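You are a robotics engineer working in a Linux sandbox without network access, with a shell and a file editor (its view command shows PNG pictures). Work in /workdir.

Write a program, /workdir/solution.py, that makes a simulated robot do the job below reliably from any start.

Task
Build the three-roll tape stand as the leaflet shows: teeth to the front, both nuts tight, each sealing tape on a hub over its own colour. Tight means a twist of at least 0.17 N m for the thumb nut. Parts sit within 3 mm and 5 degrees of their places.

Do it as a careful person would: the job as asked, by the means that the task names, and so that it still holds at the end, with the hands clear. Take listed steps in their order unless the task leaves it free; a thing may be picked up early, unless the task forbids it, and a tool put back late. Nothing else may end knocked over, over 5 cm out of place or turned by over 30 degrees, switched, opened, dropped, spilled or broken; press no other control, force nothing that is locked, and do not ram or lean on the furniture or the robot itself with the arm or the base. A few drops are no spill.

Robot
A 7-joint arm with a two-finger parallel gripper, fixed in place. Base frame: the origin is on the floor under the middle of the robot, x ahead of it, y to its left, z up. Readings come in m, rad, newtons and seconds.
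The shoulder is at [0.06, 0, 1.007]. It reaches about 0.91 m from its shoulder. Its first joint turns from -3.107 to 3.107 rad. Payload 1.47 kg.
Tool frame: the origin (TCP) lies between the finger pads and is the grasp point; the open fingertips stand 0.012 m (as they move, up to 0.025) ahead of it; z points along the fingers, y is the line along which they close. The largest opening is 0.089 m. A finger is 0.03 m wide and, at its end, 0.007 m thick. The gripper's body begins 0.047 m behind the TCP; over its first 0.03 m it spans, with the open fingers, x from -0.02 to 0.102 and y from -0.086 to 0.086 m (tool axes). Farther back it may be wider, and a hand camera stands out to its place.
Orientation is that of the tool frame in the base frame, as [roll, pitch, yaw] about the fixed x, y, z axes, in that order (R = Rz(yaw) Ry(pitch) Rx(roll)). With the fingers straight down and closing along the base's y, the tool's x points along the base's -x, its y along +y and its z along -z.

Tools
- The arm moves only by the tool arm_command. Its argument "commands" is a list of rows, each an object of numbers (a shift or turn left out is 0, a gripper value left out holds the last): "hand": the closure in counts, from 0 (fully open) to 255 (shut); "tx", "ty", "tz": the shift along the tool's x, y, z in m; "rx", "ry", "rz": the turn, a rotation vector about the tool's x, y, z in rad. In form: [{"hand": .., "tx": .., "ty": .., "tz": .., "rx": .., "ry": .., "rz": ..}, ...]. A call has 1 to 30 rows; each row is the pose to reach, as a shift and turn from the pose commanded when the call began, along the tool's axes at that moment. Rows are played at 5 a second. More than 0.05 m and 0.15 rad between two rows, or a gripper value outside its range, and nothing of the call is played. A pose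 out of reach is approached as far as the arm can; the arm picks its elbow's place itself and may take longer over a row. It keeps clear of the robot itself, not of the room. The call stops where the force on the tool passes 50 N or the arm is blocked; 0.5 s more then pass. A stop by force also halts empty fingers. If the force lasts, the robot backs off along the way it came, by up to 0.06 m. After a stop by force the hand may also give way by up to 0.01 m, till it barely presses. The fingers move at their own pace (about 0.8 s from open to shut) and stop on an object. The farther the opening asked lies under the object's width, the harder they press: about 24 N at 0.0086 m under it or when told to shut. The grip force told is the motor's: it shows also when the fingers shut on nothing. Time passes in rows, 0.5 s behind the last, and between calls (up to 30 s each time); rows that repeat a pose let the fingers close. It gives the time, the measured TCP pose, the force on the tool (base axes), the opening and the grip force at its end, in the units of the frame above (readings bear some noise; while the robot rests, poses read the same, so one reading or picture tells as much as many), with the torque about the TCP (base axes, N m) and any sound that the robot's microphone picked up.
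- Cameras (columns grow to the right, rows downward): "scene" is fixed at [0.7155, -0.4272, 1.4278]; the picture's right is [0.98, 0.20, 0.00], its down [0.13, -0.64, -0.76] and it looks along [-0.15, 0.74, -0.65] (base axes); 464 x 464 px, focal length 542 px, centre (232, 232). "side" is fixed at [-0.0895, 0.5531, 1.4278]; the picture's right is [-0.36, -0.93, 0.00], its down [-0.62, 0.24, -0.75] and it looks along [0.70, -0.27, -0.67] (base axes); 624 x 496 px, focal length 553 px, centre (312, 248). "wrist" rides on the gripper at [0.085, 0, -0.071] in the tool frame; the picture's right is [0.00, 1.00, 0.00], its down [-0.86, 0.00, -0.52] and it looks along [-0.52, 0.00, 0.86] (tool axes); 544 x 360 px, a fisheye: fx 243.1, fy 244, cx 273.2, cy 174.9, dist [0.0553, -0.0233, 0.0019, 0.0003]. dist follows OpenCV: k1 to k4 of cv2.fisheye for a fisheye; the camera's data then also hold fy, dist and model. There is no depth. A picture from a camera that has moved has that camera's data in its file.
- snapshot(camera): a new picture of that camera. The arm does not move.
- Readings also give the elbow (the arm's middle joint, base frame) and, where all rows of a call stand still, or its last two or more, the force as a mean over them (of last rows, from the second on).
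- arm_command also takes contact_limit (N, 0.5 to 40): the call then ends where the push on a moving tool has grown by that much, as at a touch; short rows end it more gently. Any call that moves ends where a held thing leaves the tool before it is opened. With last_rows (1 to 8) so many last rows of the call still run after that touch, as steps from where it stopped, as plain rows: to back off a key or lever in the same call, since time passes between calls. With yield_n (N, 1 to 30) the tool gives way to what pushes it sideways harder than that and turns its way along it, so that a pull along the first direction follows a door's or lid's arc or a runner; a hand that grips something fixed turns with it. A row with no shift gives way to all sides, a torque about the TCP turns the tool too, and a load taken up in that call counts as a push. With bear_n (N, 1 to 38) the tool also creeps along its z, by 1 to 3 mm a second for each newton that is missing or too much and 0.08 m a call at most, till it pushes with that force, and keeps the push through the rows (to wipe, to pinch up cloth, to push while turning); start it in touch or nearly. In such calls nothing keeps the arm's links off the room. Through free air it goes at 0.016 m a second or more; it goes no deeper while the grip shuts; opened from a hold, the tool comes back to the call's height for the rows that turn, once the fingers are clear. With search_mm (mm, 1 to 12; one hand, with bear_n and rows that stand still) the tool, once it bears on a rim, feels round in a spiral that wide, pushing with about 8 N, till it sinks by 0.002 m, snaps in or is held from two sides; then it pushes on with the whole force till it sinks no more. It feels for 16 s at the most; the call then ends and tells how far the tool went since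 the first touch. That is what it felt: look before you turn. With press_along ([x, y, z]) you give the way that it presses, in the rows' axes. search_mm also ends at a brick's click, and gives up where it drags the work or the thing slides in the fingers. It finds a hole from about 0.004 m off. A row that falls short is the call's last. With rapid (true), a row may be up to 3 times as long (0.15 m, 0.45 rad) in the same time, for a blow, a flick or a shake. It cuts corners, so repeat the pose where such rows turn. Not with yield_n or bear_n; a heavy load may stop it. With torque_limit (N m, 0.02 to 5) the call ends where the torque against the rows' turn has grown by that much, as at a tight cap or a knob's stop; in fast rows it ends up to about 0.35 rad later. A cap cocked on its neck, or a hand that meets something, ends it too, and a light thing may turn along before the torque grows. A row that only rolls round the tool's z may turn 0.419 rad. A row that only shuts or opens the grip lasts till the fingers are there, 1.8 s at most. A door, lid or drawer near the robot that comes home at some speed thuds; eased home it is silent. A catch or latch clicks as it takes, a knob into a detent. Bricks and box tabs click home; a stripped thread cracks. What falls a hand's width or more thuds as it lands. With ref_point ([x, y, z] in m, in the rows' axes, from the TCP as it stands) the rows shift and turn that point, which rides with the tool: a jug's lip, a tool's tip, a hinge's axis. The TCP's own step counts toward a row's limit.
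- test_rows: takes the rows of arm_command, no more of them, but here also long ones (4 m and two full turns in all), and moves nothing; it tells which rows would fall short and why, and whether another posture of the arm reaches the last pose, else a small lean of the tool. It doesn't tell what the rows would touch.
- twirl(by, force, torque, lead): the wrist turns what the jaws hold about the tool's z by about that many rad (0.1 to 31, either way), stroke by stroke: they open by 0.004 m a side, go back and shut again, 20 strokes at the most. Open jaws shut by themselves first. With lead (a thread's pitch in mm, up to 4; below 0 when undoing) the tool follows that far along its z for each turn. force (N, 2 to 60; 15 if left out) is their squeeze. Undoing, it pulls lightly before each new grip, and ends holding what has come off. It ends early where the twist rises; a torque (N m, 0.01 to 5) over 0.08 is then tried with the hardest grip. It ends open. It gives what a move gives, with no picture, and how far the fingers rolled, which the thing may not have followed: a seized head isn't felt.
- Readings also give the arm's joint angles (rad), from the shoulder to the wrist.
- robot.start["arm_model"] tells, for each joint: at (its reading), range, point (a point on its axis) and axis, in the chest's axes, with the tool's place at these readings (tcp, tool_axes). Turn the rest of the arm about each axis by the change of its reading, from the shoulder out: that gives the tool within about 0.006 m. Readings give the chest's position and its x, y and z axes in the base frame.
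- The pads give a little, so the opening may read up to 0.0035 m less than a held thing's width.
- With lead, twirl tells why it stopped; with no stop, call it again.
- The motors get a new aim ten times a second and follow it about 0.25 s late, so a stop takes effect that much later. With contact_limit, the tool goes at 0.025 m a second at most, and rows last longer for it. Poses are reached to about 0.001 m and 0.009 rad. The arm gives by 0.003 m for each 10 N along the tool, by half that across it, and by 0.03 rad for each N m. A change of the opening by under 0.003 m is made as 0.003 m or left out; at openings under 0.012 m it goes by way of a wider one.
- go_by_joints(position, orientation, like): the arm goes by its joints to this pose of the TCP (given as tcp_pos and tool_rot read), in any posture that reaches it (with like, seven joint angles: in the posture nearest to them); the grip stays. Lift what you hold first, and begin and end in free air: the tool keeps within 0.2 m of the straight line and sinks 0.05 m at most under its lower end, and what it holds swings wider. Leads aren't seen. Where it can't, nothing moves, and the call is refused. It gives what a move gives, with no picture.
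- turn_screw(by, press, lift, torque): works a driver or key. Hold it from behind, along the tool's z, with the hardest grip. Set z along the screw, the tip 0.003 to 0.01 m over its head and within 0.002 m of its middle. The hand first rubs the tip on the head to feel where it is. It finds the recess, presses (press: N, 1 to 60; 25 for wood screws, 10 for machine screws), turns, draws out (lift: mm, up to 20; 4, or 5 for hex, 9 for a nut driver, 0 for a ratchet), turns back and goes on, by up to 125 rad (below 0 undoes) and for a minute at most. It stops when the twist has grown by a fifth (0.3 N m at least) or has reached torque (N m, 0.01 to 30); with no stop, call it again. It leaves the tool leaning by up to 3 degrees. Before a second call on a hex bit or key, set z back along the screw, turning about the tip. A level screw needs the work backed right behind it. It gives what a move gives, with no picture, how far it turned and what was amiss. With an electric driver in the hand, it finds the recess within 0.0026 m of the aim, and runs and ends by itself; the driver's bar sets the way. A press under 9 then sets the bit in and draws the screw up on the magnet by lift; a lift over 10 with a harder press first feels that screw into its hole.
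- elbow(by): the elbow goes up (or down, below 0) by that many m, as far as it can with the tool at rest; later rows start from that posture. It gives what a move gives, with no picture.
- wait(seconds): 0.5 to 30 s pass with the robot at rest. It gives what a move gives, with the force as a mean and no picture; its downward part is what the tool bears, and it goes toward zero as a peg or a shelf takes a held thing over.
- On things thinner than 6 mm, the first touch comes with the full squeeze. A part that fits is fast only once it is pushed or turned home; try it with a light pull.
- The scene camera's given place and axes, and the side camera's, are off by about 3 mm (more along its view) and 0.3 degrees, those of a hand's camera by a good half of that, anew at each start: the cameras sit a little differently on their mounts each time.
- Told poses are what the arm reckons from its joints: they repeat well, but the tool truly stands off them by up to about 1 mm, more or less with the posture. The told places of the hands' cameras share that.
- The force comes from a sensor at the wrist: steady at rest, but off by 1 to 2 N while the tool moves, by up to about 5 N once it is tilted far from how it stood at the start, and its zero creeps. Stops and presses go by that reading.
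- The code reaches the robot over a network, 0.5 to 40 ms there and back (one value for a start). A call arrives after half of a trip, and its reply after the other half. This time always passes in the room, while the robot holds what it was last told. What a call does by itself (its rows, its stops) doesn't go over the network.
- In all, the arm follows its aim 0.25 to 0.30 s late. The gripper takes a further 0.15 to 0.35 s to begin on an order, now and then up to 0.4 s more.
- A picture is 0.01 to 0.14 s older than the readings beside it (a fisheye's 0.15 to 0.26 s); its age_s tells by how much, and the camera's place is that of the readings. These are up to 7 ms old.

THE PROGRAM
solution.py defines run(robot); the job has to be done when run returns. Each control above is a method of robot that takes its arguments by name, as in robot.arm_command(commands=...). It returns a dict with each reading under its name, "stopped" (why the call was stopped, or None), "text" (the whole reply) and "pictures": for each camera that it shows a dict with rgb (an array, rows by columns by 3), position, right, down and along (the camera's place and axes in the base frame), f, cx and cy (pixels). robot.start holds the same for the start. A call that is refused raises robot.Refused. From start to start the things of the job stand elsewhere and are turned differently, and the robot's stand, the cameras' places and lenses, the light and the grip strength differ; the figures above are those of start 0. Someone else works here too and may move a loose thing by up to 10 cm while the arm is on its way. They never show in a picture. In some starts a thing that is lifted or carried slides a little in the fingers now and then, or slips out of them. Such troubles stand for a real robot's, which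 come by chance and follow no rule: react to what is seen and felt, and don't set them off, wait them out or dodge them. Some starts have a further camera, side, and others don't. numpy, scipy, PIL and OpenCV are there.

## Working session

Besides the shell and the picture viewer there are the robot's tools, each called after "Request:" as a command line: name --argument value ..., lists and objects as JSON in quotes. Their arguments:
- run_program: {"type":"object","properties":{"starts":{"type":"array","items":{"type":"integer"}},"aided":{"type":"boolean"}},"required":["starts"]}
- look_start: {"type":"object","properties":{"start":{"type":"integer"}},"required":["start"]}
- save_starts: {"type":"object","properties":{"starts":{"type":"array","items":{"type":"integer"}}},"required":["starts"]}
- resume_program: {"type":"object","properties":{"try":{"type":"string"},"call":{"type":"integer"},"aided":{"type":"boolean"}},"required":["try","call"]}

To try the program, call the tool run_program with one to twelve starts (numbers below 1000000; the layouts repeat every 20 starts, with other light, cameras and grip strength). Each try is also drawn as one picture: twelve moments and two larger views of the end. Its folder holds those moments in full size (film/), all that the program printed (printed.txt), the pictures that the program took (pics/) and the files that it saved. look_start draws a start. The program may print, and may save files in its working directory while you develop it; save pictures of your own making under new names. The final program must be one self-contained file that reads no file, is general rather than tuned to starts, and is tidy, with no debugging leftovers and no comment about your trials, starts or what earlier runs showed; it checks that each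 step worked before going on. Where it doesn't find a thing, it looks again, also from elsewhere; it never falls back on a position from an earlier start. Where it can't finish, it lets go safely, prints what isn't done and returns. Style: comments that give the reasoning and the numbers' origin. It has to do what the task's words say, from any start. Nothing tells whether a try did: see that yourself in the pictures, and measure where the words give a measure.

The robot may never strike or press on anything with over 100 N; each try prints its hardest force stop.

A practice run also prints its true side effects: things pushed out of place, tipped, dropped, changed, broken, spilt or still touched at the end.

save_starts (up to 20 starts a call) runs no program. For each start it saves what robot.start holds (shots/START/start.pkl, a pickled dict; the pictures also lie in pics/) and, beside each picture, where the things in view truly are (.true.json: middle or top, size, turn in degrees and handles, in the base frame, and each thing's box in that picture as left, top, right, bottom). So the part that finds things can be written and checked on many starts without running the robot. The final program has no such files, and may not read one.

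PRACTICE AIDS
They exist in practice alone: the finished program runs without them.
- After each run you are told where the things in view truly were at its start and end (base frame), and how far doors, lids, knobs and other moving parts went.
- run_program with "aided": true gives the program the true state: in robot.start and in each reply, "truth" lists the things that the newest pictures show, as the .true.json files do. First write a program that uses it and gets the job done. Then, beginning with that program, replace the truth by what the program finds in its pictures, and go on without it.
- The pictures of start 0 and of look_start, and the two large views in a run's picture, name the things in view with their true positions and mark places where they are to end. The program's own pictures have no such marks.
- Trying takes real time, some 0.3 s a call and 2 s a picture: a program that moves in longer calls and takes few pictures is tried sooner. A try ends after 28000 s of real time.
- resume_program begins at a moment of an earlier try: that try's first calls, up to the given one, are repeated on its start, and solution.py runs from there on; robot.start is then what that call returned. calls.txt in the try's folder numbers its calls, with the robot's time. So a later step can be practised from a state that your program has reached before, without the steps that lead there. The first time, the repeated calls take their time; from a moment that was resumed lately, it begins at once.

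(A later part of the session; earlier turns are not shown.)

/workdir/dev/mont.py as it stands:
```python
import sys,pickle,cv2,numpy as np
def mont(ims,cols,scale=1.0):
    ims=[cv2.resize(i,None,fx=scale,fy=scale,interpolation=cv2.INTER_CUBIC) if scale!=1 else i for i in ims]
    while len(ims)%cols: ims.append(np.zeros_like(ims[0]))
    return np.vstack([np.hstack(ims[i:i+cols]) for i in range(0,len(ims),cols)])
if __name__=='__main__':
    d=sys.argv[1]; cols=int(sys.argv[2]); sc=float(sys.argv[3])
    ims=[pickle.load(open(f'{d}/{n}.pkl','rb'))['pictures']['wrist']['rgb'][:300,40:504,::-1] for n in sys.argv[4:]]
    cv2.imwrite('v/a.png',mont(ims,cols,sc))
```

```bash
cd /workdir && sed -n 1,330p src/g_job.py
```

```text
# ---------------------------------------------------------------- picking and placing

class Handler(Bench):
    def __init__(self, robot):
        super().__init__(robot)
        self.handling = handlings()
        self.grasp = None
        self.dice = np.random.default_rng(0)

    def room(self, tool, grasp, part):
        """How many mm the hand keeps from the desk and from all parts but this one."""
        hand = hand_shape(grasp.width, grasp.opening)
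        room = hand.span(tool)[0] - self.desk
        for shape, pose in self.others(part):
            if room > -1:
                room = min(room, separation(hand, tool, shape, pose))
        return room

    def easiest(self, part, poses, grasp, bound, fall=0):
        """Of the part's poses, the one where the grasp leaves the hand most room and the arm most ease."""
        ranked = []
        for pose in poses:
            tool = pose @ grasp.pose
            if tool[2, 2] < -np.cos(68 * DEG) and abs(tool[2, 1]) < 0.72:
                room = self.room(shift(z=fall) @ tool, grasp, part)
                if room > -1:  # the models are no finer than that
                    cost = max(10 - room, 0) / 20 + max(2 - room, 0) / 2 + 3 * abs(tool[2, 1])
                    ranked.append((cost + part.failures * self.dice.random(), pose))  # not the same mistake again
        best, least = None, bound
        for cost, pose in sorted(ranked, key=lambda entry: entry[0]):
            if cost < least:
                tool = pose @ grasp.pose
                cost += self.arm.posture(self.aloft(tool, part.shape.span(pose)[0]), [tool], bound=least - cost)[1]
            if cost < least:
                best, least = pose, cost
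        return best, least

    def choose(self, part, grasps, ends, fall=0):
        """The best way to take the part where it lies and put it at one of the ends, or None."""
        starts = [part.pose @ alike for alike in part.shape.symmetries]
        best, least = None, 30.0
        for grasp in sorted(grasps, key=lambda grasp: grasp.cost):
            start, taking = self.easiest(part, starts, grasp, least - grasp.cost)
            if start is not None:
                end, putting = self.easiest(part, ends, grasp, least - grasp.cost - taking, fall)
                if end is not None:
                    best, least = Way(grasp, start, end), grasp.cost + taking + putting
        return best

    def kit(self, *more):
        """The outline round the base, the holders and any further parts. What lies inside is sure to be desk."""
        things = [part for part in self.parts if part.shape in STANDING and part is not self.leaflet]
        return ConvexHull(np.vstack([place(part.pose, part.shape.corners)[:, :2] for part in (*things, *more)]))

    def places(self, part):
        """Lists of free poses to lay the part down in, the most useful attitude first."""
        if part.shape in (TAPE, ROLL):
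            rails = [self.holder.pose @ pose for pose in RAIL_PLACES]
            yield [pose @ yaw @ flip for pose in rails if self.fits_in(part, shift(z=12) @ pose, 3)
                   for yaw in yaws(20) for flip in part.shape.flips]
        kit, spots = self.kit(), []
        for x, y in itertools.product(*map(np.arange, kit.min_bound, kit.max_bound, (20, 20))):
            reach = self.arm.reach(shift(x, y))
            if (kit.equations @ (x, y, 1)).max() < -30 and 300 < reach < 640:
                room = self.clearance([(x, y, self.desk + 3)], part)
                spots.append((min(room, 80) - abs(reach - 450) / 10, shift(x, y, self.desk)))
        chosen = []
        for _, pose in sorted(spots, key=lambda entry: -entry[0]):
            if len(chosen) < 3 and all(apart(pose, other) > 50 for other in chosen):
                chosen.append(pose)
        for rest in self.handling[part.shape].rests:
            poses = [at @ shift(z=-part.shape.span(rest)[0]) @ yaw @ rest for at in chosen for yaw in yaws(30)]
            yield [pose for pose in poses if self.fits_in(part, pose, 8)]

    def tool_for(self, pose):
        return pose @ inv(self.grip)

    def holds(self):
        """Whether the part is still between the fingers; if not, it counts as lost."""
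        self.arm.rest()
        if self.held and self.arm.width < 0.35 * self.grasp.width:
            self.held.pose = self.arm.pose @ self.grip
            self.held.lost, self.held = True, None
        return self.held is not None

    def regrip(self, view):
        """Refits the held part, which may have slid down between the pads and turned a little."""
        if not self.holds():
            raise Trouble("a part slipped out of the fingers")
        part, held = self.held, view.tool @ self.grip
        axes = view.tool @ turn(Y, np.arctan2(-view.tool[2, 0], -view.tool[2, 2]))  # z is the way down
        fits = []
        for slid in (0, 3, 6, 9, 12, 15):
            spread = (1, 1, 2, 0.005, 0.04, 0.01) if slid else (0.5, 1, 0.5, 0.005, 0.01, 0.01)
            pose, support = refine([view], part.shape, shift(*slid * axes[:3, 2]) @ held, spread,
                                   reaches=(4, 4, 2.5, 1.5, 1.5), axes=axes)
            fits.append((support - (0.05 + 0.003 * slid if slid else 0), pose))
        merit, pose = max(fits, key=lambda fit: fit[0])
        part.pose = pose if merit > 0.2 else held
        self.grip = inv(view.tool) @ part.pose

    def pick(self, part, way):
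        arm, grasp = self.arm, way.grasp
        part.pose = way.start
        part.failures += 1
        self.go(backed(part.pose @ grasp.pose, 65), [part.pose @ grasp.pose], grasp.opening)
        first = self.look()
        self.track(part, [first], 5)
        arm.move(backed(part.pose @ grasp.pose, 28))
        second = self.look()
        self.track(part, [second], 3)
        self.track(part, [first, second])
        part.lost = True  # until the fingers have it
        if arm.feel(part.pose @ grasp.pose, 6) > 4:
            raise Trouble(f"the fingers met something at the {part.shape.name}")
        arm.jaws(0)
        if not -5 < arm.width - grasp.width < 3:  # the pads give by up to 3.5 mm
            if arm.width < 2 and part.failures > 1:
                part.decoys.append(part.pose)
            arm.jaws(grasp.opening)
            raise Trouble(f"the fingers missed the {part.shape.name}")
        self.held, self.grasp, self.grip = part, grasp, inv(arm.pose) @ part.pose
        part.lost, part.failures, part.decoys = False, 0, []
        arm.move(backed(arm.aim, 15), 5)
        self.rise()
        self.regrip(self.look())

    def carry(self, end, above):
        """Brings the held part over its end pose."""
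        last, goal = self.tool_for(end), self.tool_for(shift(z=above) @ end)
        if self.held.shape is ROLL and self.grip[2, 2] < -0.3:
            # The hub is loose in the roll, but with upright fingers its flange stays on top however the wrist spins.
            upright = spot(goal) @ turn(Z, heading(goal)) @ DOWN
            if self.arm.posture(self.aloft(upright), [goal, last])[1] < 30:
                self.rise()
                self.arm.travel(self.aloft(upright), [goal, last], self.aloft)
                return self.arm.move(goal)
        self.go(goal, [last])

    def let_go(self):
        part, arm = self.held, self.arm
        part.pose, part.lost = arm.pose @ self.grip, True  # until it has been seen at rest
        arm.jaws(self.grasp.width + self.handling[part.shape].release)
        self.held = None
        arm.move(backed(arm.aim, 20), 10)
        arm.move(shift(z=30) @ arm.aim)

    def lay(self, end):
        self.carry(end, 25)
        self.regrip(self.look())
        self.arm.move(self.tool_for(shift(z=10) @ end), 10)
        self.arm.feel(self.tool_for(shift(z=-2) @ end), 3)
        part = self.held
        self.let_go()
        part.pose = end

    def shunt(self, part):
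        """Lays the part down in the open, in an attitude from which it can be fitted or turned further."""
        for ends in self.places(part):
            way = self.choose(part, self.handling[part.shape].turning, ends)
            if way:
                self.pick(part, way)
                self.lay(way.end)
                return True
        return False

    def exits(self, part):
        """Level ways along which the part could slide, as headings and lengths; the most freeing first."""
        shape, others, kit, ways = part.shape, self.others(part), self.kit(part), []
        flat = levelled(shape, part.pose)
        flat = shift(z=self.desk - shape.span(flat)[0]) @ flat

        def gaps(pose):
            return np.array([separation(shape, pose, other, at) for other, at in others])

        least = gaps(part.pose).clip(max=0) - 2
        long = flat[:3, np.ptp(shape.corners, axis=0).argmax()]
        for angle in np.arange(0, 360, 10) * DEG:
            yaw = turn(Z, np.arctan2(long[1], long[0]) + angle)
            step = SAME
            for length in range(20, 181, 20):
                steps = (shift(*place(yaw, (20, aside, 0))) @ step for aside in (0, -3, 3))  # what it grazes guides it
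                step = next((step for step in steps if (gaps(step @ part.pose) > least).all()), None)
                if step is None:
                    break
                end = step @ flat @ shift(*shape.corners.mean(0))
                astray = max((kit.equations @ (*end[:2, 3], 1)).max() - 10, 0) + max(self.arm.reach(end) - 660, 0)
                askew = np.sin(2 * angle) ** 2  # pushed at a corner, it only swings aside
                cost = length / 10 + astray / 3 + 30 * askew - min(gaps(step @ flat).min(), 25)
                ways.append((cost + 10 * part.failures * self.dice.random(), yaw, length))
        return [way[1:] for way in sorted(ways, key=lambda way: way[0])]

    def stroke(self, part, yaw, length):
        """The tool's first and last pose to push the part along that way with shut fingertips, or None."""
        hand, middle = hand_shape(0, 0), place(part.pose, part.shape.corners.mean(0))
        line = shift(*middle[:2], self.desk) @ yaw
        # The tips go just over the desk, a holder or the base; much over the part's middle they would ride over it.
        heights = [height for height in (3, 8, 17, 27, 40) if self.desk + height < middle[2] + 4]
        # Their flat side steers best, their edge fits into more gaps, and a leaning hand reaches farther.
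        holds = [(0, 90), (0, 270), (0, 0), (0, 180), (30, 90), (30, 270), (30, 180)]
        for (lean, spin), height in itertools.product(holds, heights):
            tips = pinch(0, shift(z=height) @ turn(Z, spin * DEG), lean, 0, (15 - lean / 2, 0), 0)
            tools = {x: line @ shift(x) @ tips.pose for x in range(-140, 201, 5)}
            touch = next((x for x in range(-130, 1, 5) if separation(hand, tools[x], part.shape, part.pose) < -1), None)
            if touch is not None:
                first, last = tools[touch - 10], tools[touch + length]
                if (all(self.room(tools[x], tips, part) > 1 for x in range(touch - 10, touch + length + 1, 10))
                        and self.arm.posture(self.aloft(first), [first, last], bound=10)[1] < 10):
                    return first, last
        return None

    def rake(self, part):
        """Pushes a part that no grasp can take out into the open."""
        arm = self.arm
        for yaw, length in self.exits(part)[:60]:
            stroke = self.stroke(part, yaw, length)
            if stroke:
                first, last = stroke
                self.go(shift(z=45) @ first, stroke, 0)
                part.lost, part.failures = True, part.failures + 1
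                if arm.feel(first, 3) < 4:
                    pushed = max(length - arm.feel(last, 5), 0)
                    part.pose = shift(*pushed * yaw[:3, 0]) @ part.pose
                    arm.anchor()
                    arm.move(shift(*-4 * yaw[:3, 0]) @ arm.aim)
                arm.move(shift(z=45) @ arm.aim)
                return True
        return False

    def set_aside(self):
        """Lays down what the fingers hold, as it is held."""
        part = self.held
        grasp = self.grasp._replace(pose=inv(self.grip))
        for ends in self.places(part):
            end, _ = self.easiest(part, ends, grasp, 30.0, fall=4)
            if end is not None:
                return self.lay(end)
        self.arm.feel(shift(z=self.desk - part.shape.span(self.arm.pose @ self.grip)[0]) @ self.arm.pose)
        self.let_go()

    def offer(self, target, seat):
        """Lines the held part up over its seat by what the camera sees and lowers it. Tells if it got there."""
        arm, handling = self.arm, self.handling[self.held.shape]
        self.carry(target.pose @ seat, handling.looks[0])
        for height in handling.looks[1:]:
            view = self.look()
            self.regrip(view)
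            self.track(target, [view], 2 if target is self.base else 4)
            arm.move(self.tool_for(shift(z=height) @ target.pose @ seat), 15)
        goal = self.tool_for(target.pose @ seat)
        arm.feel(shift(z=-1.5) @ goal)
        if not handling.fall and arm.pose[2, 3] - goal[2, 3] > 2 and self.holds():
            arm.play([arm.aim] * 3, bear_n=6, search_mm=3, press_along=(-arm.pose[2, :3]).tolist())
            arm.anchor()
        return arm.pose[2, 3] - goal[2, 3] < max(handling.fall, 2.5)

    def bring(self, parts, target, seats):
        """Takes one of the parts to one of the seats on the target or, if no grasp serves for that, a step nearer."""
        for group in ([part for part in parts if part.strayed], parts):
            for move in (lambda part: self.transfer(part, target, seats), self.shunt, self.rake):
                if any(map(move, group)):
                    return
        for part in parts:
            part.lost = True  # a fresh look may show more room
        raise Trouble(f"the {parts[0].shape.name} can't be taken where it lies")

    def transfer(self, part, target, seats):
        handling = self.handling[part.shape]
        way = seats and self.choose(part, handling.fitting, [target.pose @ seat for seat in seats], handling.fall or 2)
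        if not way:
            return False
        seat = inv(target.pose) @ way.end
        self.pick(part, way)
        for _ in range(4):
            try:
                if self.offer(target, seat):
                    break
            except Trouble:
                if not (target.lost and self.holds()):
                    raise
                self.find(target)
        else:
            for twin in self.of(part.shape):  # one of them may be in the seat already
                twin.lost = twin is not part and twin not in self.riders(self.base)
            raise Trouble(f"the {part.shape.name} doesn't go in")
        self.let_go()
        self.confirm(part, target, seat)
        return True

    def confirm(self, part, target, seat):
        """Looks whether the part sits; unless it clearly does, it stays lost, to be looked at from all round."""
        view = self.look()
        part.pose = target.pose @ seat
        self.track(target, [view])
        part.pose = target.pose @ seat
        self.stays(part, [view])


# ---------------------------------------------------------------- the job

NUT_SEATS = [shift(x, STUD_Y, POST_TOP + 15) for x in (-STUD_X, STUD_X)]  # on the 8 mm bar
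THREAD = 5.3  # a nut slips down its stud till this far over its seat; the pitch is 0.8 mm
# The flange goes to the right, with the tape and flange together centred in the bay.
ROLL_SEATS = [shift(x - 0.75, AXLE_Y, AXLE_Z) @ TIPPED for x in BAYS]

Step = namedtuple("Step", "name parts action")


class Job(Handler):
    def __init__(self, robot):
        super().__init__(robot)
        self.tapes = []      # from the left bay to the right
        self.inspected = False

    def match_colours(self, patches, views):
        """Pairs tapes and patches so that their hues agree best."""
        face = 22 * Shape.spokes(Z, 24) + 12 * Z
        tapes = self.of(TAPE)
        tints = {tape: unit(sum(view.tint(place(tape.pose, face)) for view in views)) for tape in tapes}
        self.tapes = max(itertools.permutations(tapes),
                         key=lambda order: sum(tints[tape] @ unit(patch) for tape, patch in zip(order, patches)))

    def draw_base(self):
        """Draws the base nearer if the wrist would have to go beyond 690 mm; it reaches 724."""
        arm, base = self.arm, self.base
        # The wrist is over the studs, and 135 mm to the right of a roll, for which the hand leans.
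        spots = [(x, STUD_Y, 0) for x in (-STUD_X, STUD_X)] + [(SLOTS[0], 0, 0), (BAYS[2] + 135, AXLE_Y, 0)]
```

```bash
cd /workdir && sed -n 331,800p src/g_job.py
```

```text
        def farthest(pose):
            return np.linalg.norm((place(pose, spots) - arm.shoulder)[:, :2], axis=1).max()

        if farthest(base.pose) < 690 or self.riders(base):
            return False
        points = np.vstack([place(pose, shape.points) for shape, pose in self.others(base)])
        points[:, 2] = self.desk + 10

        def cost(step):
            pose = base.pose @ nudge(step)
            return (np.hypot(*step[:2]) + 100 * abs(step[5])
                    + 5 * max(35 - BASE.clearance(place(inv(pose), points)), 0))

        ticks = range(-120, 121, 15)
        steps = [(x, y, 0, 0, 0, yaw * DEG) for x in ticks for y in ticks for yaw in range(-45, 46, 15)]
        goal = base.pose @ nudge(min((step for step in steps if farthest(base.pose @ nudge(step)) < 680), key=cost))
        # The fingers go into the two middle slots and take the 29 mm between them.
        grasps = [pinch(lean / 20, shift(z=BASE_TOP) @ turn(Z, yaw * DEG), lean, 29, (15, 6 - lean / 4), 6)
                  for yaw in (90, -90) for lean in (0, 10)]
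        way = self.choose(base, grasps, [goal])
        if not way:
            raise Trouble("the base is out of reach")
        grasp = way.grasp.pose
        self.go(shift(z=70) @ base.pose @ grasp, [base.pose @ grasp, goal @ grasp], 35)
        self.track(base, [self.look()], 5)
        arm.move(shift(z=15) @ base.pose @ grasp)
        base.lost = True
        if arm.feel(base.pose @ grasp) > 3:
            raise Trouble("the fingers missed the base's slots")
        arm.jaws(0)
        try:
            # At 18 N the base is over the payload, so it slides on the desk; the arm lags under the drag.
            arm.move(goal @ grasp, 6, within=25)
        finally:
            arm.anchor()
            base.pose = arm.pose @ inv(grasp)
            base.pose = shift(*base.pose[:2, 3], self.desk) @ turn(Z, heading(base.pose))
            arm.jaws(35)
        arm.move(shift(z=70) @ arm.aim)
        self.track(base, [self.look()], 5)
        return True

    def tighten(self, nut, seat):
        """Runs the nut down its thread, then turns on in steps till the wrist reads a clear excess of twist."""
        arm, base = self.arm, self.base

        def tool(yaw):
            # The fingertips stay just over the bar's blade, where they cover 5.5 mm of the seated nut.
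            return spot(base.pose @ seat) @ turn(Z, yaw) @ pinch(0, shift(z=7), 0, 24, (15, 5.5)).pose

        outward = arm.azimuth(nut.pose)
        yaw = outward + min(np.arange(-180, 180, 30) * DEG,
                            key=lambda angle: arm.posture(tool(outward + angle))[1] + abs(angle) / 3)
        self.go(shift(z=35) @ tool(yaw), [tool(yaw)], 36)
        view = self.look()
        self.track(base, [view])
        self.track(nut, [view])
        nut.lost = True
        if arm.feel(tool(yaw)) > 3:
            raise Trouble("the fingers met something at the thumb nut")
        for part in self.of(PLATE) + self.of(BAR):
            part.fast = True
        # Six turns seat the nut. The hand creeps up by as much as 1 mm a stroke, so it is set anew after each turn.
        for _ in range(12):
            arm.read(arm.robot.twirl(by=6.3, torque=0.2, lead=0.8))
            seated = "twist" in (arm.stopped or "")
            if arm.width < 30:
                arm.jaws(36)
            arm.anchor()
            arm.move(tool(heading(arm.pose)), 3)
            if seated:
                break
        twists = [0.0]
        if seated:
            zero = arm.torque[2]
            arm.jaws(0)
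            # The twist grows by about 0.03 N m a step and reads to 0.02; the fingers slip near 0.35.
            while len(twists) < 9 and min(twists[-2:]) < 0.24:
                arm.play([arm.aim @ turn(Z, 0.025 * k) for k in (1, 2, 3)])
                twists.append(arm.torque[2] - zero)
        arm.jaws(34)
        arm.move(shift(z=45) @ arm.aim)
        nut.tight = max(twists) > 0.21
        self.confirm(nut, base, seat)

    def fit_roll(self, tape, seat):
        """One move toward the tape's seat: onto the rails, then a hub into it, then both into the stand."""
        if tape.shape is ROLL:
            return self.bring([tape], self.base, [seat] if tape.pose[2, 2] > 0.9 else [])
        if abs(tape.pose[2, 2]) < 0.995 or abs(tape.pose[2, 3] - self.desk - 37) > 3:
            return self.bring([tape], self.holder, [])
        tape.pose = spot(tape.pose)
        hubs = sorted(self.of(HUB), key=lambda hub: apart(hub.pose, tape.pose))
        for hub in hubs:
            if hub.lost:
                self.find(hub)
        if not any(sits(HUB, hub.pose, tape.pose) for hub in hubs):
            self.bring(hubs, tape, yaws(20))
        for hub in hubs:
            if not hub.lost and sits(HUB, hub.pose, tape.pose):
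                self.parts.remove(hub)
                tape.shape = ROLL

    def find_tape(self, tape):
        """Finds a tape and, if a hub is missing, sees whether that is in it."""
        last = tape.pose
        if tape.shape is ROLL:
            self.parts.append(Part(HUB, last, lost=True))
        tape.shape = TAPE
        views = self.find(tape)
        hub = next((hub for hub in reversed(self.of(HUB)) if hub.lost), None)

        def support(shape, pose):
            return refine(views, shape, pose, (0.5, 0.5, 0.5, 0.01, 0.01, 0.01), self.others(tape), (2.5, 1.5))[1]

        # A flange hides the core's edge and adds its own. On a level top it stands 8 mm proud.
        fits = [(max(support(roll_shape(proud), pose) for proud in (0, 4, 8)) + 0.02 * pose[:3, 2] @ last[:3, 2], pose)
                for pose in (tape.pose, tape.pose @ DOWN) if pose[2, 2] > -0.3]
        merit, pose = max(fits, key=lambda fit: fit[0])
        # The faces of a tape on its rim may not show; it keeps its hub till it is seen lying flat without one.
        if hub and merit + 0.1 * (pose[2, 2] < 0.5) > support(TAPE, tape.pose):
            self.parts.remove(hub)
            tape.shape, tape.pose = ROLL, spun(ROLL, pose)
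        elif hub and apart(hub.pose, last) < 1:
            hub.pose = tape.pose

    def inspect(self):
        """Looks the stand over from all round; what doesn't show where it should counts as lost."""
        views = self.circle(self.base.pose, 140)
        self.track(self.base, views)
        for part in self.riders(self.base):
            self.stays(part, views)
        self.inspected = True

    def sitting(self, shape, seat):
        return next((part for part in self.of(shape)
                     if not part.lost and sits(shape, part.pose, self.base.pose @ seat)), None)

    def on_stud(self, seat):
        """The nut on this seat's stud and its height over the seat. It may be on the thread, so it is never pulled."""
        for nut in self.of(NUT):
            x, y, height = place(inv(self.base.pose @ seat), nut.pose[:3, 3])
            if not nut.lost and np.hypot(x, y) < 6 and -5 < height < THREAD + 4:
                return nut, height
        return None, 0

    def progress(self):
        """The leaflet's steps that aren't done, in order; and the parts that are in their seats."""
        steps, seated = [], []

        def fit(shape, seats):
            free = [part for part in self.of(shape) if part not in seated]
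            self.bring(free, self.base, seats)

        rod_seats = [shift(0, ROD_Y, ROD_Z) @ yaw @ TIPPED for yaw in yaws(180)]
        for shape, seats in [*((PLATE, [shift(x, 0, SLOT_FLOOR)]) for x in SLOTS),
                             (ROD, rod_seats), (BAR, [shift(0, STUD_Y, POST_TOP)])]:
            seated.append(self.sitting(shape, seats[0]))
            if not seated[-1]:
                steps.append(Step(f"fitting a {shape.name}", self.of(shape), functools.partial(fit, shape, seats)))
        for seat in NUT_SEATS:
            nut, height = self.on_stud(seat)
            seated.append(nut)
            if not nut:
                seats = [shift(z=THREAD) @ seat @ yaw for yaw in yaws(30)]
                steps.append(Step("fitting a thumb nut", self.of(NUT), functools.partial(fit, NUT, seats)))
            elif not nut.tight or height > 2.5:
                steps.append(Step("tightening a thumb nut", [], functools.partial(self.tighten, nut, seat)))
        for tape, seat in zip(self.tapes, ROLL_SEATS):
            if tape is self.sitting(ROLL, seat):
                seated.append(tape)
            else:
                steps.append(Step("fitting a roll of tape", [tape], functools.partial(self.fit_roll, tape, seat)))
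        return steps, seated

    def advance(self):
        """Makes one move toward the finished stand. Returns False once there is none left."""
        if self.holds():
            self.set_aside()
        # A hub may be hidden under its tape, so it is searched for only once that is on the rails.
        lost = next((part for part in self.parts if part.lost and part.shape is not HUB), None)
        steps, seated = self.progress()
        if lost in self.tapes:
            self.find_tape(lost)
        elif lost:
            self.find(lost)
        elif steps:
            self.inspected = False
            litter = [part for part in self.riders(self.base) if part not in seated + steps[0].parts]
            if not self.draw_base() and not any(map(self.shunt, litter)):
                steps[0].action()
        elif self.inspected:
            return False
        else:
            self.inspect()
        return True

    def build(self):
        self.match_colours(*self.survey())
        troubles = 0
        for _ in range(150):  # 18 moves if all goes well
            try:
                if not self.advance():
                    return
            except (Trouble, self.arm.robot.Refused) as trouble:
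                print(f"Trying again: {trouble}")
                troubles += 1
                if troubles > 25:
                    break


def run(robot):
    job = Job(robot)
    try:
        job.build()
    except (Trouble, robot.Refused) as trouble:
        print(f"Giving up: {trouble}")
    try:
        if job.holds():
            job.set_aside()
        job.rise()
    except (Trouble, robot.Refused) as trouble:
        print(f"The hand could not be cleared: {trouble}")
    left = [step.name for step in job.progress()[0]] if job.tapes else ["everything"]
    print("Not done: " + ", ".join(left) if left else "The tape stand is built.")
```

```bash
cd /workdir && cat solution.py; echo ------; cat dev/ed.py; echo ------; cat dev/rec.py; echo ------; cat dev/drops.py; echo -----; cat dev/t21.py; echo ----; cat dev/sim.py; echo ---; cat dev/ev.sh dev/lg.sh; ls; ls tries | tail -30
```

```text
import sys
sys.path.insert(0,'/workdir/dev')
import rec,main,drops
def run(robot): rec.main(main,robot,drops.make({'tape on its hub':0.6},most=2),cap=2400)
------
def sub(f,a,b):
    f='/workdir/src/'+f;s=open(f).read();assert s.count(a)==1,(f,a,s.count(a));open(f,'w').write(s.replace(a,b))
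def between(f,a,z,b):
    """replace from the start of a up to (not including) z"""
    f='/workdir/src/'+f;s=open(f).read();assert s.count(a)==1,(f,a,s.count(a));i=s.index(a);j=s.index(z,i+len(a)) if z else len(s);open(f,'w').write(s[:i]+b+s[j:])
------
"""Development recorder: keeps every view, fit and call of a run, and logs the job's decisions."""
import sys,pickle,json,time,contextlib,traceback
import numpy as np
LOG={'views':[],'fits':[],'calls':[],'spies':[],'states':[]}
NAMES={'base':'tape stand base','tape on its hub':'sealing tape'}
def truth_near(M,part,pose=None):
    c=part.shape.corners;c=M.place(part.pose if pose is None else pose,(c.min(0)+c.max(0))/2)
    L=[t for d in [k[2] for k in LOG['calls'] if k[0]=='snapshot'][-1:] for t in d.get('truth',[]) if t['name']==NAMES.get(part.shape.name,part.shape.name)]
    if not L: return ''
    t=min(L,key=lambda t:np.linalg.norm(np.array(t['centre'])*1000-c))
    return f"err {(c-np.array(t['centre'])*1000).round(0)} tilt {t['tilt']}"
def g6(M,a,b): return (M.gap(a,b)*[1,1,1,1e3,1e3,1e3]).round(1)
def install(M,robot):
    np.set_printoptions(precision=1,suppress=True,linewidth=200)
    t0=time.time()
    def say(*a): print(f"[{len(LOG['calls'])} v{len(LOG['views'])-1} {time.time()-t0:.0f}s]",*a)
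    init=M.View.__init__
    def vinit(s,picture,tool,width,mount,heeded=None):
        init(s,picture,tool,width,mount,heeded)
        if heeded is not None: s.n=[i for i,d in enumerate(LOG['views']) if d['picture'] is picture][0];return
        s.n=len(LOG['views'])
        LOG['views'].append(dict(picture=picture,tool=tool.copy(),width=width,mount=mount.copy()))
    M.View.__init__=vinit
    ref=M.refine;last=[0]
    def refine(views,shape,pose,*a,**k):
        p,q=ref(views,shape,pose,*a,**k);last[0]=q
        return p,q
    M.refine=refine
    def keep(views,part,pose,q): LOG['fits'].append(dict(views=[v.n for v in views],shape=part.shape.name,after=pose.copy(),support=q,mount=views[0].mount.copy()))
    def state(s): return dict(parts=[(p.shape.name,p.pose.copy(),p.lost) for p in s.parts],more=[{k:v for k,v in vars(p).items() if k not in('shape','pose','lost')} for p in s.parts],tapes=[s.parts.index(t) for t in s.tapes],held=s.held is not None,desk=s.desk,mount=s.arm.mount.copy(),call=len(LOG['calls']))
    def wrap(cls,name):
        f=getattr(cls,name)
        def deco(g): setattr(cls,name,lambda s,*a,**k:g(f,s,*a,**k))
        return deco
    @wrap(M.Bench,'refit')
    def _(f,s,part,views,*a):
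        b=part.pose;r=f(s,part,views,*a);keep(views,part,part.pose,last[0])
        say('  refit',part.shape.name,g6(M,b,part.pose),'%.2f'%last[0],'' if r else 'WEAK '+truth_near(M,part));return r
    bo=M.best_of
    def best_of(views,shape,poses,*a):
        p,q=bo(views,shape,poses,*a);part=M.Part(shape,poses[0]);keep(views,part,p,q)
        say('  best',shape.name,p[:3,3].round(0),'up',p[2,:3].round(2).tolist(),'%.2f'%q,truth_near(M,part,p));return p,q
    M.best_of=best_of
    for nm in ('spy','spy_standing'):
      @wrap(M.Bench,nm)
      def _(f,s,part,views,centre,radius,**k):
        LOG['spies'].append(dict(state(s),shape=part.shape.name,pose=part.pose.copy(),views=[v.n for v in views],centre=centre.copy(),radius=radius,k=k,index=s.parts.index(part) if part in s.parts else None));n=len(LOG['spies'])-1
        p,q=f(s,part,views,centre,radius,**k);LOG['spies'][n]['found']=(p,q);say('spy',n,'r',radius,part.shape.name,p[:3,3].round(0),'up',p[2,:3].round(2).tolist(),'%.2f'%q,truth_near(M,part,p));return p,q
    @wrap(M.Bench,'stays')
    def _(f,s,part,views):
        if part.fast: return f(s,part,views)
        Q=[];M.refine=lambda *a,**k:(Q.append(ref(*a,**k)),Q[-1])[1]
        try: r=f(s,part,views)
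        finally: M.refine=refine
        p,q=max(Q[1:],key=lambda t:t[1]);keep(views,part,part.pose,Q[0][1])
        say('  stays' if r else '  GONE',part.shape.name,len(views),'%.2f/%.2f'%(Q[0][1],q),g6(M,part.pose,p).round().astype(int),truth_near(M,part));return r
    @wrap(M.Handler,'regrip')
    def _(f,s,view):
        b=s.grip;f(s,view);p=s.held;q=ref([view],p.shape,p.pose,(.1,.1,.1,0,0,0),reaches=(1.5,))[1];keep([view],p,p.pose,q)
        d=(M.gap(np.eye(4),s.grip@M.inv(b))*[1,1,1,1e3,1e3,1e3]).round(1)
        say('  held',p.shape.name,d,'%.2f'%q,'w%.1f'%s.arm.width,truth_near(M,p),'SLID' if np.linalg.norm(d[:3])>2.5 else '')
    @wrap(M.Handler,'choose')
    def _(f,s,part,*a):
        w=f(s,part,*a)
        say('choose',part.shape.name,w and ('cost %.1f w%d lean %.0f/%.0f room %.1f'%(w.grasp.cost,w.grasp.width,*[np.degrees(np.arcsin((p@w.grasp.pose)[2,0])) for p in (w.start,w.end)],s.room(w.start@w.grasp.pose,w.grasp,part)),w.end[:3,3].round().tolist(),w.end[2,:3].round(1).tolist()));return w
    @wrap(M.Arm,'feel')
    def _(f,s,*a):
        n=len(LOG['calls']);r=f(s,*a);say('  feel left %.1f'%r,'calls',len(LOG['calls'])-n,s.force);return r
    @wrap(M.Handler,'offer')
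    def _(f,s,target,seat):
        r=f(s,target,seat);say('  offer',r,s.held and g6(M,target.pose@seat,s.arm.pose@s.grip));return r
    @wrap(M.Handler,'rake')
    def _(f,s,part):
        b=part.pose;r=f(s,part);say('RAKE',part.shape.name,r,b[:3,3].round(),(part.pose-b)[:3,3].round());return r
    @wrap(M.Job,'find_tape')
    def _(f,s,tape):
        f(s,tape);say('tape is',tape.shape.name,tape.pose[:3,3].round(),tape.pose[2,:3].round(2))
    @wrap(M.Job,'advance')
    def _(f,s):
        LOG['states'].append(state(s));say('ADVANCE',[x.name for x in s.progress()[0]][:1],[p.shape.name for p in s.parts if p.lost]);return f(s)
    @wrap(M.Job,'tighten')
    def _(f,s,nut,seat):
        n=len(LOG['calls']);f(s,nut,seat)
        say('  tight',nut.tight,[(round(c[2]['fingers rolled'],1),(c[2]['stopped'] or '')[4:9]) for c in LOG['calls'][n:] if c[0]=='twirl'],[c[2]['wrist_torque'][2] for c in LOG['calls'][n:] if c[0]=='arm_command' and c[1]['commands'][-1]['rz']==.075])
    return say
class Spy:
    def __init__(s,r,cap): s.t0=time.time();s.cap=cap;s.r=r; s.start=r.start; s.Refused=r.Refused
    def __getattr__(s,n):
        def f(**k):
            if time.time()-s.t0>s.cap: raise TimeoutError('real time cap')
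            try: d=getattr(s.r,n)(**k)
            except s.r.Refused as e:
                LOG['calls'].append((n,k,{'refused':str(e)},len(LOG['views'])));print('REFUSED',n,e,k if n!='arm_command' else '');raise
            LOG['calls'].append((n,k,{a:b for a,b in d.items() if a not in('pictures','text')},len(LOG['views'])))
            for a in set(d)-KNOWN:
                if not a.startswith(('stopped in','stops so')) and SEEN.get(a)!=d[a]: SEEN.update({a:d[a]} if 'hardest' in a else {});print('NEWKEY',len(LOG['calls']),n,a,d[a])
            if d.get('stopped') and 'contact_limit' not in k and n!='twirl': print('   STOP',len(LOG['calls']),n,d['stopped'][:90])
            return d
        return f
SEEN={}
KNOWN={'taken','stopped','text','t','tcp_pos','tool_rot','ft_force','wrist_torque','width','grasp_force','joint angles','elbow','chest position','chest axes','pictures','truth','mean force','fingers rolled','strokes',"joints allow a turn about the tool's z of",'the tool went since the first touch'}
def main(M,robot,hook=None,cap=1800):
    out=open('log.txt','w',buffering=1)
    try:
        with contextlib.redirect_stdout(out):
            say=install(M,robot);LOG['start']={k:v for k,v in robot.start.items() if k!='pictures'}
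            if hook: hook(M,say)
            M.run(Spy(robot,cap))
    except Exception as e:
        traceback.print_exc(file=out);print('FAILED',repr(e))
    finally:
        pickle.dump(LOG,open('log.pkl','wb'));out.close()
        print(open('log.txt').read().splitlines()[-1][:200])
------
"""Development harness: opens the fingers on the way now and then, to practise the recoveries."""
import numpy as np,time,os
def make(chances,stop_after=None,skip_nuts=False,most=4):
    def hook(M,say):
        rng=np.random.default_rng(int(time.time()*1000)%2**31+os.getpid());done=[]
        carry=M.Handler.carry
        def c(s,end,above):
            p=s.held;a=s.arm
            if p not in done and len(done)<most and M.apart(end,p.pose)>60 and rng.random()<chances.get(p.shape.name,0):
                done.append(p);f=rng.uniform(0,1.1);goal=s.aloft(s.tool_for(M.shift(z=above)@end))
                def at(f):
                    f=min(f,1);g=M.gap(a.pose,goal);P=a.pose@M.nudge(g*f);P[:3,3]=a.pose[:3,3]+f*(goal[:3,3]-a.pose[:3,3]);return s.aloft(P)
                P,Q=at(f),at(f+rng.uniform(0,90)/M.apart(a.pose,goal))
                try:
                    s.go(P)
                except M.Trouble as e:
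                    say('harness',e);return carry(s,end,above)
                a.jaws(min(s.grasp.width+25,89));a.rest();a.jaws(0)
                say('DROP',p.shape.name,'f %.2f'%f,(a.pose@s.grip)[:3,3].round())
                try: s.go(Q)
                except M.Trouble: pass
                raise M.Trouble('dropped on purpose')
            return carry(s,end,above)
        M.Handler.carry=c
        progress=M.Job.progress
        def m(s):
            L,S=progress(s)
            if skip_nuts: L=[x for x in L if 'nut' not in x.name]
            if stop_after: L=[x for x in L if any(n in x.name for n in stop_after)]
            return L,S
        M.Job.progress=m
    return hook
def resumed(runs,then=None,moves=150):
    """Takes the job's state from the log of the try that is being resumed."""
    import glob,pickle,rec
    def hook(M,say):
        init=M.Job.__init__;found={}
        def i(s,robot):
            now=robot.start
            for f in [f for r in runs for f in glob.glob(f'/workdir/runs/{r}*/log.pkl')]:
                L=pickle.load(open(f,'rb'))
                k=[n for n,c in enumerate(L['calls']) if abs(c[2].get('t',-9)-now['t'])<40 and np.allclose(c[2]['tcp_pos'],now['tcp_pos'],atol=4e-4)]
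                S=[st for st in L['states'] if any(0<=st['call']-n-1<=2 for n in k)]
                if S: break
            st=S[0];n=int(f.split('start')[1].split('/')[0].split('_')[0]);say('resuming',f,st['call'])
            first=L.get('start') or pickle.load(open(f'/workdir/shots/{n%20}/start.pkl','rb'))
            robot.start=dict(first);init(s,robot);s.arm.read(now);rec.LOG['start']={k:v for k,v in first.items() if k!='pictures'}
            SH={x.name:x for x in vars(M).values() if isinstance(x,M.Shape)}
            s.parts=[M.Part(SH[a],p.copy(),l) for a,p,l in st['parts']]
            for p,d in zip(s.parts,st.get('more',[])): vars(p).update(d)
            if 'more' not in st:
                for p in s.parts: p.strayed=p.shape is M.PLATE and abs(p.pose[2,2])<.99
            s.base=s.of(M.BASE)[0];s.leaflet=(s.of(M.LEAFLET)+[None])[0];s.holder=s.of(M.HOLDER)[0];s.desk=st['desk'];s.arm.mount[:]=st['mount']
            s.tapes=[s.parts[k] for k in st['tapes']] if 'tapes' in st else s.of(M.TAPE)
            s.panorama=[M.View(d['picture'],d['tool'],d['width'],s.arm.mount) for d in L['views'][:3]]
        M.Job.__init__=i
        M.Job.survey=lambda s:(0,0);M.Job.match_colours=lambda s,a,b:None
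        adv=M.Job.advance;count=[0]
        def a(s):
            count[0]+=1;return count[0]<=moves and adv(s)
        M.Job.advance=a
        if then: then(M,say)
    return hook
-----
from sim import *
from top import top
L=load('029_start50');st=[x for x in L['states'] if x['call']>=870][0];j=job_from(L,st,50);hub=j.of(HUB)[0];tape=j.of(TAPE)[0];tape.pose=spot(tape.pose);print(hub.pose,tape.pose[:3,3])
for g in j.handling[HUB].fitting:
    S=[hub.pose@a for a in HUB.symmetries];R=[(round(np.degrees(np.arcsin((p@g.pose)[2,0]))),round((p@g.pose)[2,1],2),round(j.room(p@g.pose,g,hub),1)) for p in S if (p@g.pose)[2,2]<-.37 and abs((p@g.pose)[2,1])<.3]
    print(round(np.degrees(np.arcsin(g.pose[2,0]))),'%.1f'%g.cost,np.array(R).tolist(),j.easiest(hub,S,g,30)[1],j.easiest(hub,[tape.pose@y for y in yaws(20)],g,30,17)[1])
cv2.imwrite('/workdir/v/a.png',top(j,hub,half=300))
----
"""Rebuilds a Job from a logged state, without a robot."""
from show import *
import main as M
class Fake:
    class Refused(Exception): pass
    def __init__(s,start): s.start=start
def job_from(L,state,start=0,call=None):
    st=pickle.load(open(f'/workdir/shots/{start%20}/start.pkl','rb'))
    j=Job(Fake(st))
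    j.parts=[Part(SH[n] if n in SH else getattr(M,'LEAFLET'),p.copy(),l) for n,p,l in state['parts']]
    j.base=j.of(BASE)[0];j.leaflet=(j.of(LEAFLET)+[None])[0];j.holder=(j.of(HOLDER)+[None])[0];j.desk=state['desk'];j.arm.mount[:]=state['mount']
    c=[c for c in L['calls'][:call or state['call']] if 'tcp_pos' in c[2]][-1]
    j.arm.read(c[2])
    return j
def spy_case(L,k,start=0):
    c=L['spies'][k];j=job_from(L,c,start);part=j.parts[c['index']] if c['index'] is not None else Part(SH[c['shape']],c['pose'])
    part.pose=c['pose'];V=[getview(L,i,j.arm.mount) for i in c['views']]
    return j,part,V,c
---
#!/bin/sh
# ev.sh RUN [n] [width]: the events of a run from its first drop or trouble on, without repeats
grep -vE "refit.*[0-9] $|  best |  stays |  feel left [0-3]\.|  offer True|  held .*[0-9] $|ADVANCE.*\[\]$" /workdir/runs/$1*/log.txt | awk '/DROP|Trying|GONE|SLID/{f=1} f' | sed -E 's/\[([0-9]+) v([0-9]+) [0-9]+s\]/\1 v\2/' | awk '{k=$0; sub(/^[0-9]+ v[0-9]+/,"",k); if (c[k]++<2) print}' | cut -c1-${3:-140} | head -n ${2:-30}
#!/bin/sh
# lg.sh RUN [from] [n]: the events of a run
grep -vE "refit.*[0-9] $|  best |  stays |  feel left [0-3]\.|  offer True|  held .*[0-9] $" /workdir/runs/$1*/log.txt | cut -c1-${4:-150} | tail -n +${2:-1} | head -n ${3:-40}
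dev
old
pics
runs
shots
solution.py
src
start0
vls: cannot access 'tries': No such file or directory
```

```bash
cd /workdir/dev && python3 t21.py; cat top.py; cat show.py | head -60; ls /workdir/runs | tail -32
```

```text
[[ -0.07  -0.87  -0.5  403.5 ]
 [  0.12  -0.5    0.86 133.3 ]
 [ -0.99   0.     0.14 743.8 ]
 [  0.     0.     0.     1.  ]] [537.07   9.31 767.31]
30 0.0 [[-52.0, 0.0, -33.2], [-49.0, -0.26, -42.5], [-49.0, 0.26, -42.5]] 30 0.3247214093071924
30 0.6 [[-52.0, 0.0, -32.5], [-49.0, -0.26, -41.8], [-49.0, 0.26, -41.8]] 30 0.14211218977397183
45 0.5 [[-37.0, 0.0, -3.7], [-35.0, -0.26, -10.5], [-35.0, 0.26, -10.5]] 30 0.46445557910531593
45 1.1 [[-37.0, 0.0, -3.0], [-35.0, -0.26, -9.8], [-35.0, 0.26, -9.8]] 30 0.26968351724822426
60 1.0 [[-22.0, 0.0, -10.8], [-21.0, -0.26, -4.2], [-21.0, 0.26, -4.2]] 30 0.6064410809407202
60 1.6 [[-22.0, 0.0, -10.8], [-21.0, -0.26, -3.5], [-21.0, 0.26, -3.5]] 30 0.4183679950393447
-30 2.0 [[49.0, -0.26, -15.8], [52.0, -0.0, -9.1], [49.0, 0.26, -15.8]] 30 0.28834595407419006
-30 2.6 [[49.0, -0.26, -15.1], [52.0, -0.0, -8.4], [49.0, 0.26, -15.1]] 30 0.10906270200899963
from sim import *
def top(j,part,extra=(),c=None,half=230,px=520):
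    c=part.pose[:2,3] if c is None else c;im=np.full((px,px,3),255,np.uint8);k=px/2/half
    def P(p): return np.round(np.c_[px/2-(p[:,1]-c[1])*k,px/2-(p[:,0]-c[0])*k]).astype(np.int32)
    def dr(sh,pose,col):
        for u in P(place(pose,np.vstack([sh.points,sh.corners]))): cv2.circle(im,tuple(u),1,col,-1)
    for p in j.parts: dr(p.shape,p.pose,(0,0,255) if p is part else (90,90,90))
    for sh,pose,col in extra: dr(sh,pose,col)
    return im
TIP=Shape('t',2);TIP.rectangle(0,0,25,30,14);TIP.rectangle(0,0,0,30,14)
if __name__=='__main__':
  ims=[]
  for s,call in ((42,142),(45,250),(47,164),(48,228),(49,129)):
    L=load(f'023_start{s}');st=[x for x in L['states'] if x['call']>=call][0];j=job_from(L,st,s)
    for part in [p for p in j.of(PLATE) if abs(p.pose[2,0])>.1]:
        for k,(yaw,l) in enumerate(j.exits(part)[:60]):
            r=j.stroke(part,yaw,l)
            if r: break
        ims.append(top(j,part,[(PLATE,shift(*l*yaw[:3,0])@part.pose,(0,180,0)),(TIP,r[0],(255,0,0)),(TIP,r[1],(255,0,255))]))
  cv2.imwrite('/workdir/v/a.png',mont(ims,3))
from main import *
import pickle,sys,glob,os
from mont import mont
np.set_printoptions(precision=2,suppress=True,linewidth=200)
SH={s.name:s for s in (BASE,PLATE,ROD,BAR,NUT,HUB,TAPE,RACK,ROLL,CRADLE,HOLDER,LEAFLET)}
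def load(run):
    return pickle.load(open(glob.glob(f'/workdir/runs/{run}*/log.pkl')[0],'rb'))
def getview(L,i,mount=None):
    d=L['views'][i];return View(d['picture'],d['tool'],d['width'],d['mount'].copy() if mount is None else mount)
def draw(v,items,sc=2,box=(40,0,504,312),gain=1.0):
    im=cv2.resize((v.rgb[:,:,::-1]*gain).clip(0,255).astype(np.uint8),None,fx=sc,fy=sc,interpolation=cv2.INTER_CUBIC)
    for sh,p,col in items:
        P,_=sh.outline(place(inv(p),v.camera[:3,3]));P=place(p,P)
        if sh.name!='pads':P=P[v.sees(P)]
        for u in v.project(P): cv2.circle(im,tuple((((u+.5)*sc-.5)*8).astype(int).tolist()),8 if sc>2 else 6,col,-1,cv2.LINE_AA,3)
    x0,y0,x1,y1=[int(b*sc) for b in box];return im[y0:y1,x0:x1]
def byview(L,i,sc=2,box=(40,0,504,312),gain=1.3,only_last=True):
    F=[f for f in L['fits'] if i in f['views']]
    v=getview(L,i,F[-1]['mount'] if F else None)
    if only_last:
        G=[]
        for f in F: G=[g for g in G if g['shape']!=f['shape'] or apart(g['after'],f['after'])>10]+[f]
        F=G
    im=np.ascontiguousarray(draw(v,[(SH[f['shape']],f['after'],(0,255,255) if f['shape']=='base' else (0,255,0)) for f in F if f['shape'] in SH],sc,box,gain))
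    cv2.putText(im,f"{i} "+' '.join('%.2f'%f['support'] for f in F)[:60],(5,18),0,.55,(255,255,255),2);return im
if __name__=='__main__':
    L=load(sys.argv[1]);cols=int(sys.argv[2]);sc=float(sys.argv[3])
    cv2.imwrite('/workdir/v/a.png',mont([byview(L,int(i),sc) for i in sys.argv[4:]],cols))
022_start26
022_start27
022_start28
022_start29
022_start30
022_start32
022_start34
023_start40
023_start41
023_start42
023_start43
023_start44
023_start45
023_start46
023_start47
023_start48
023_start49
024_start42
025_start42
026_start42
027_start45
028_start47
029_start50
029_start51
029_start52
029_start53
029_start54
029_start55
029_start56
029_start57
029_start58
029_start59
```

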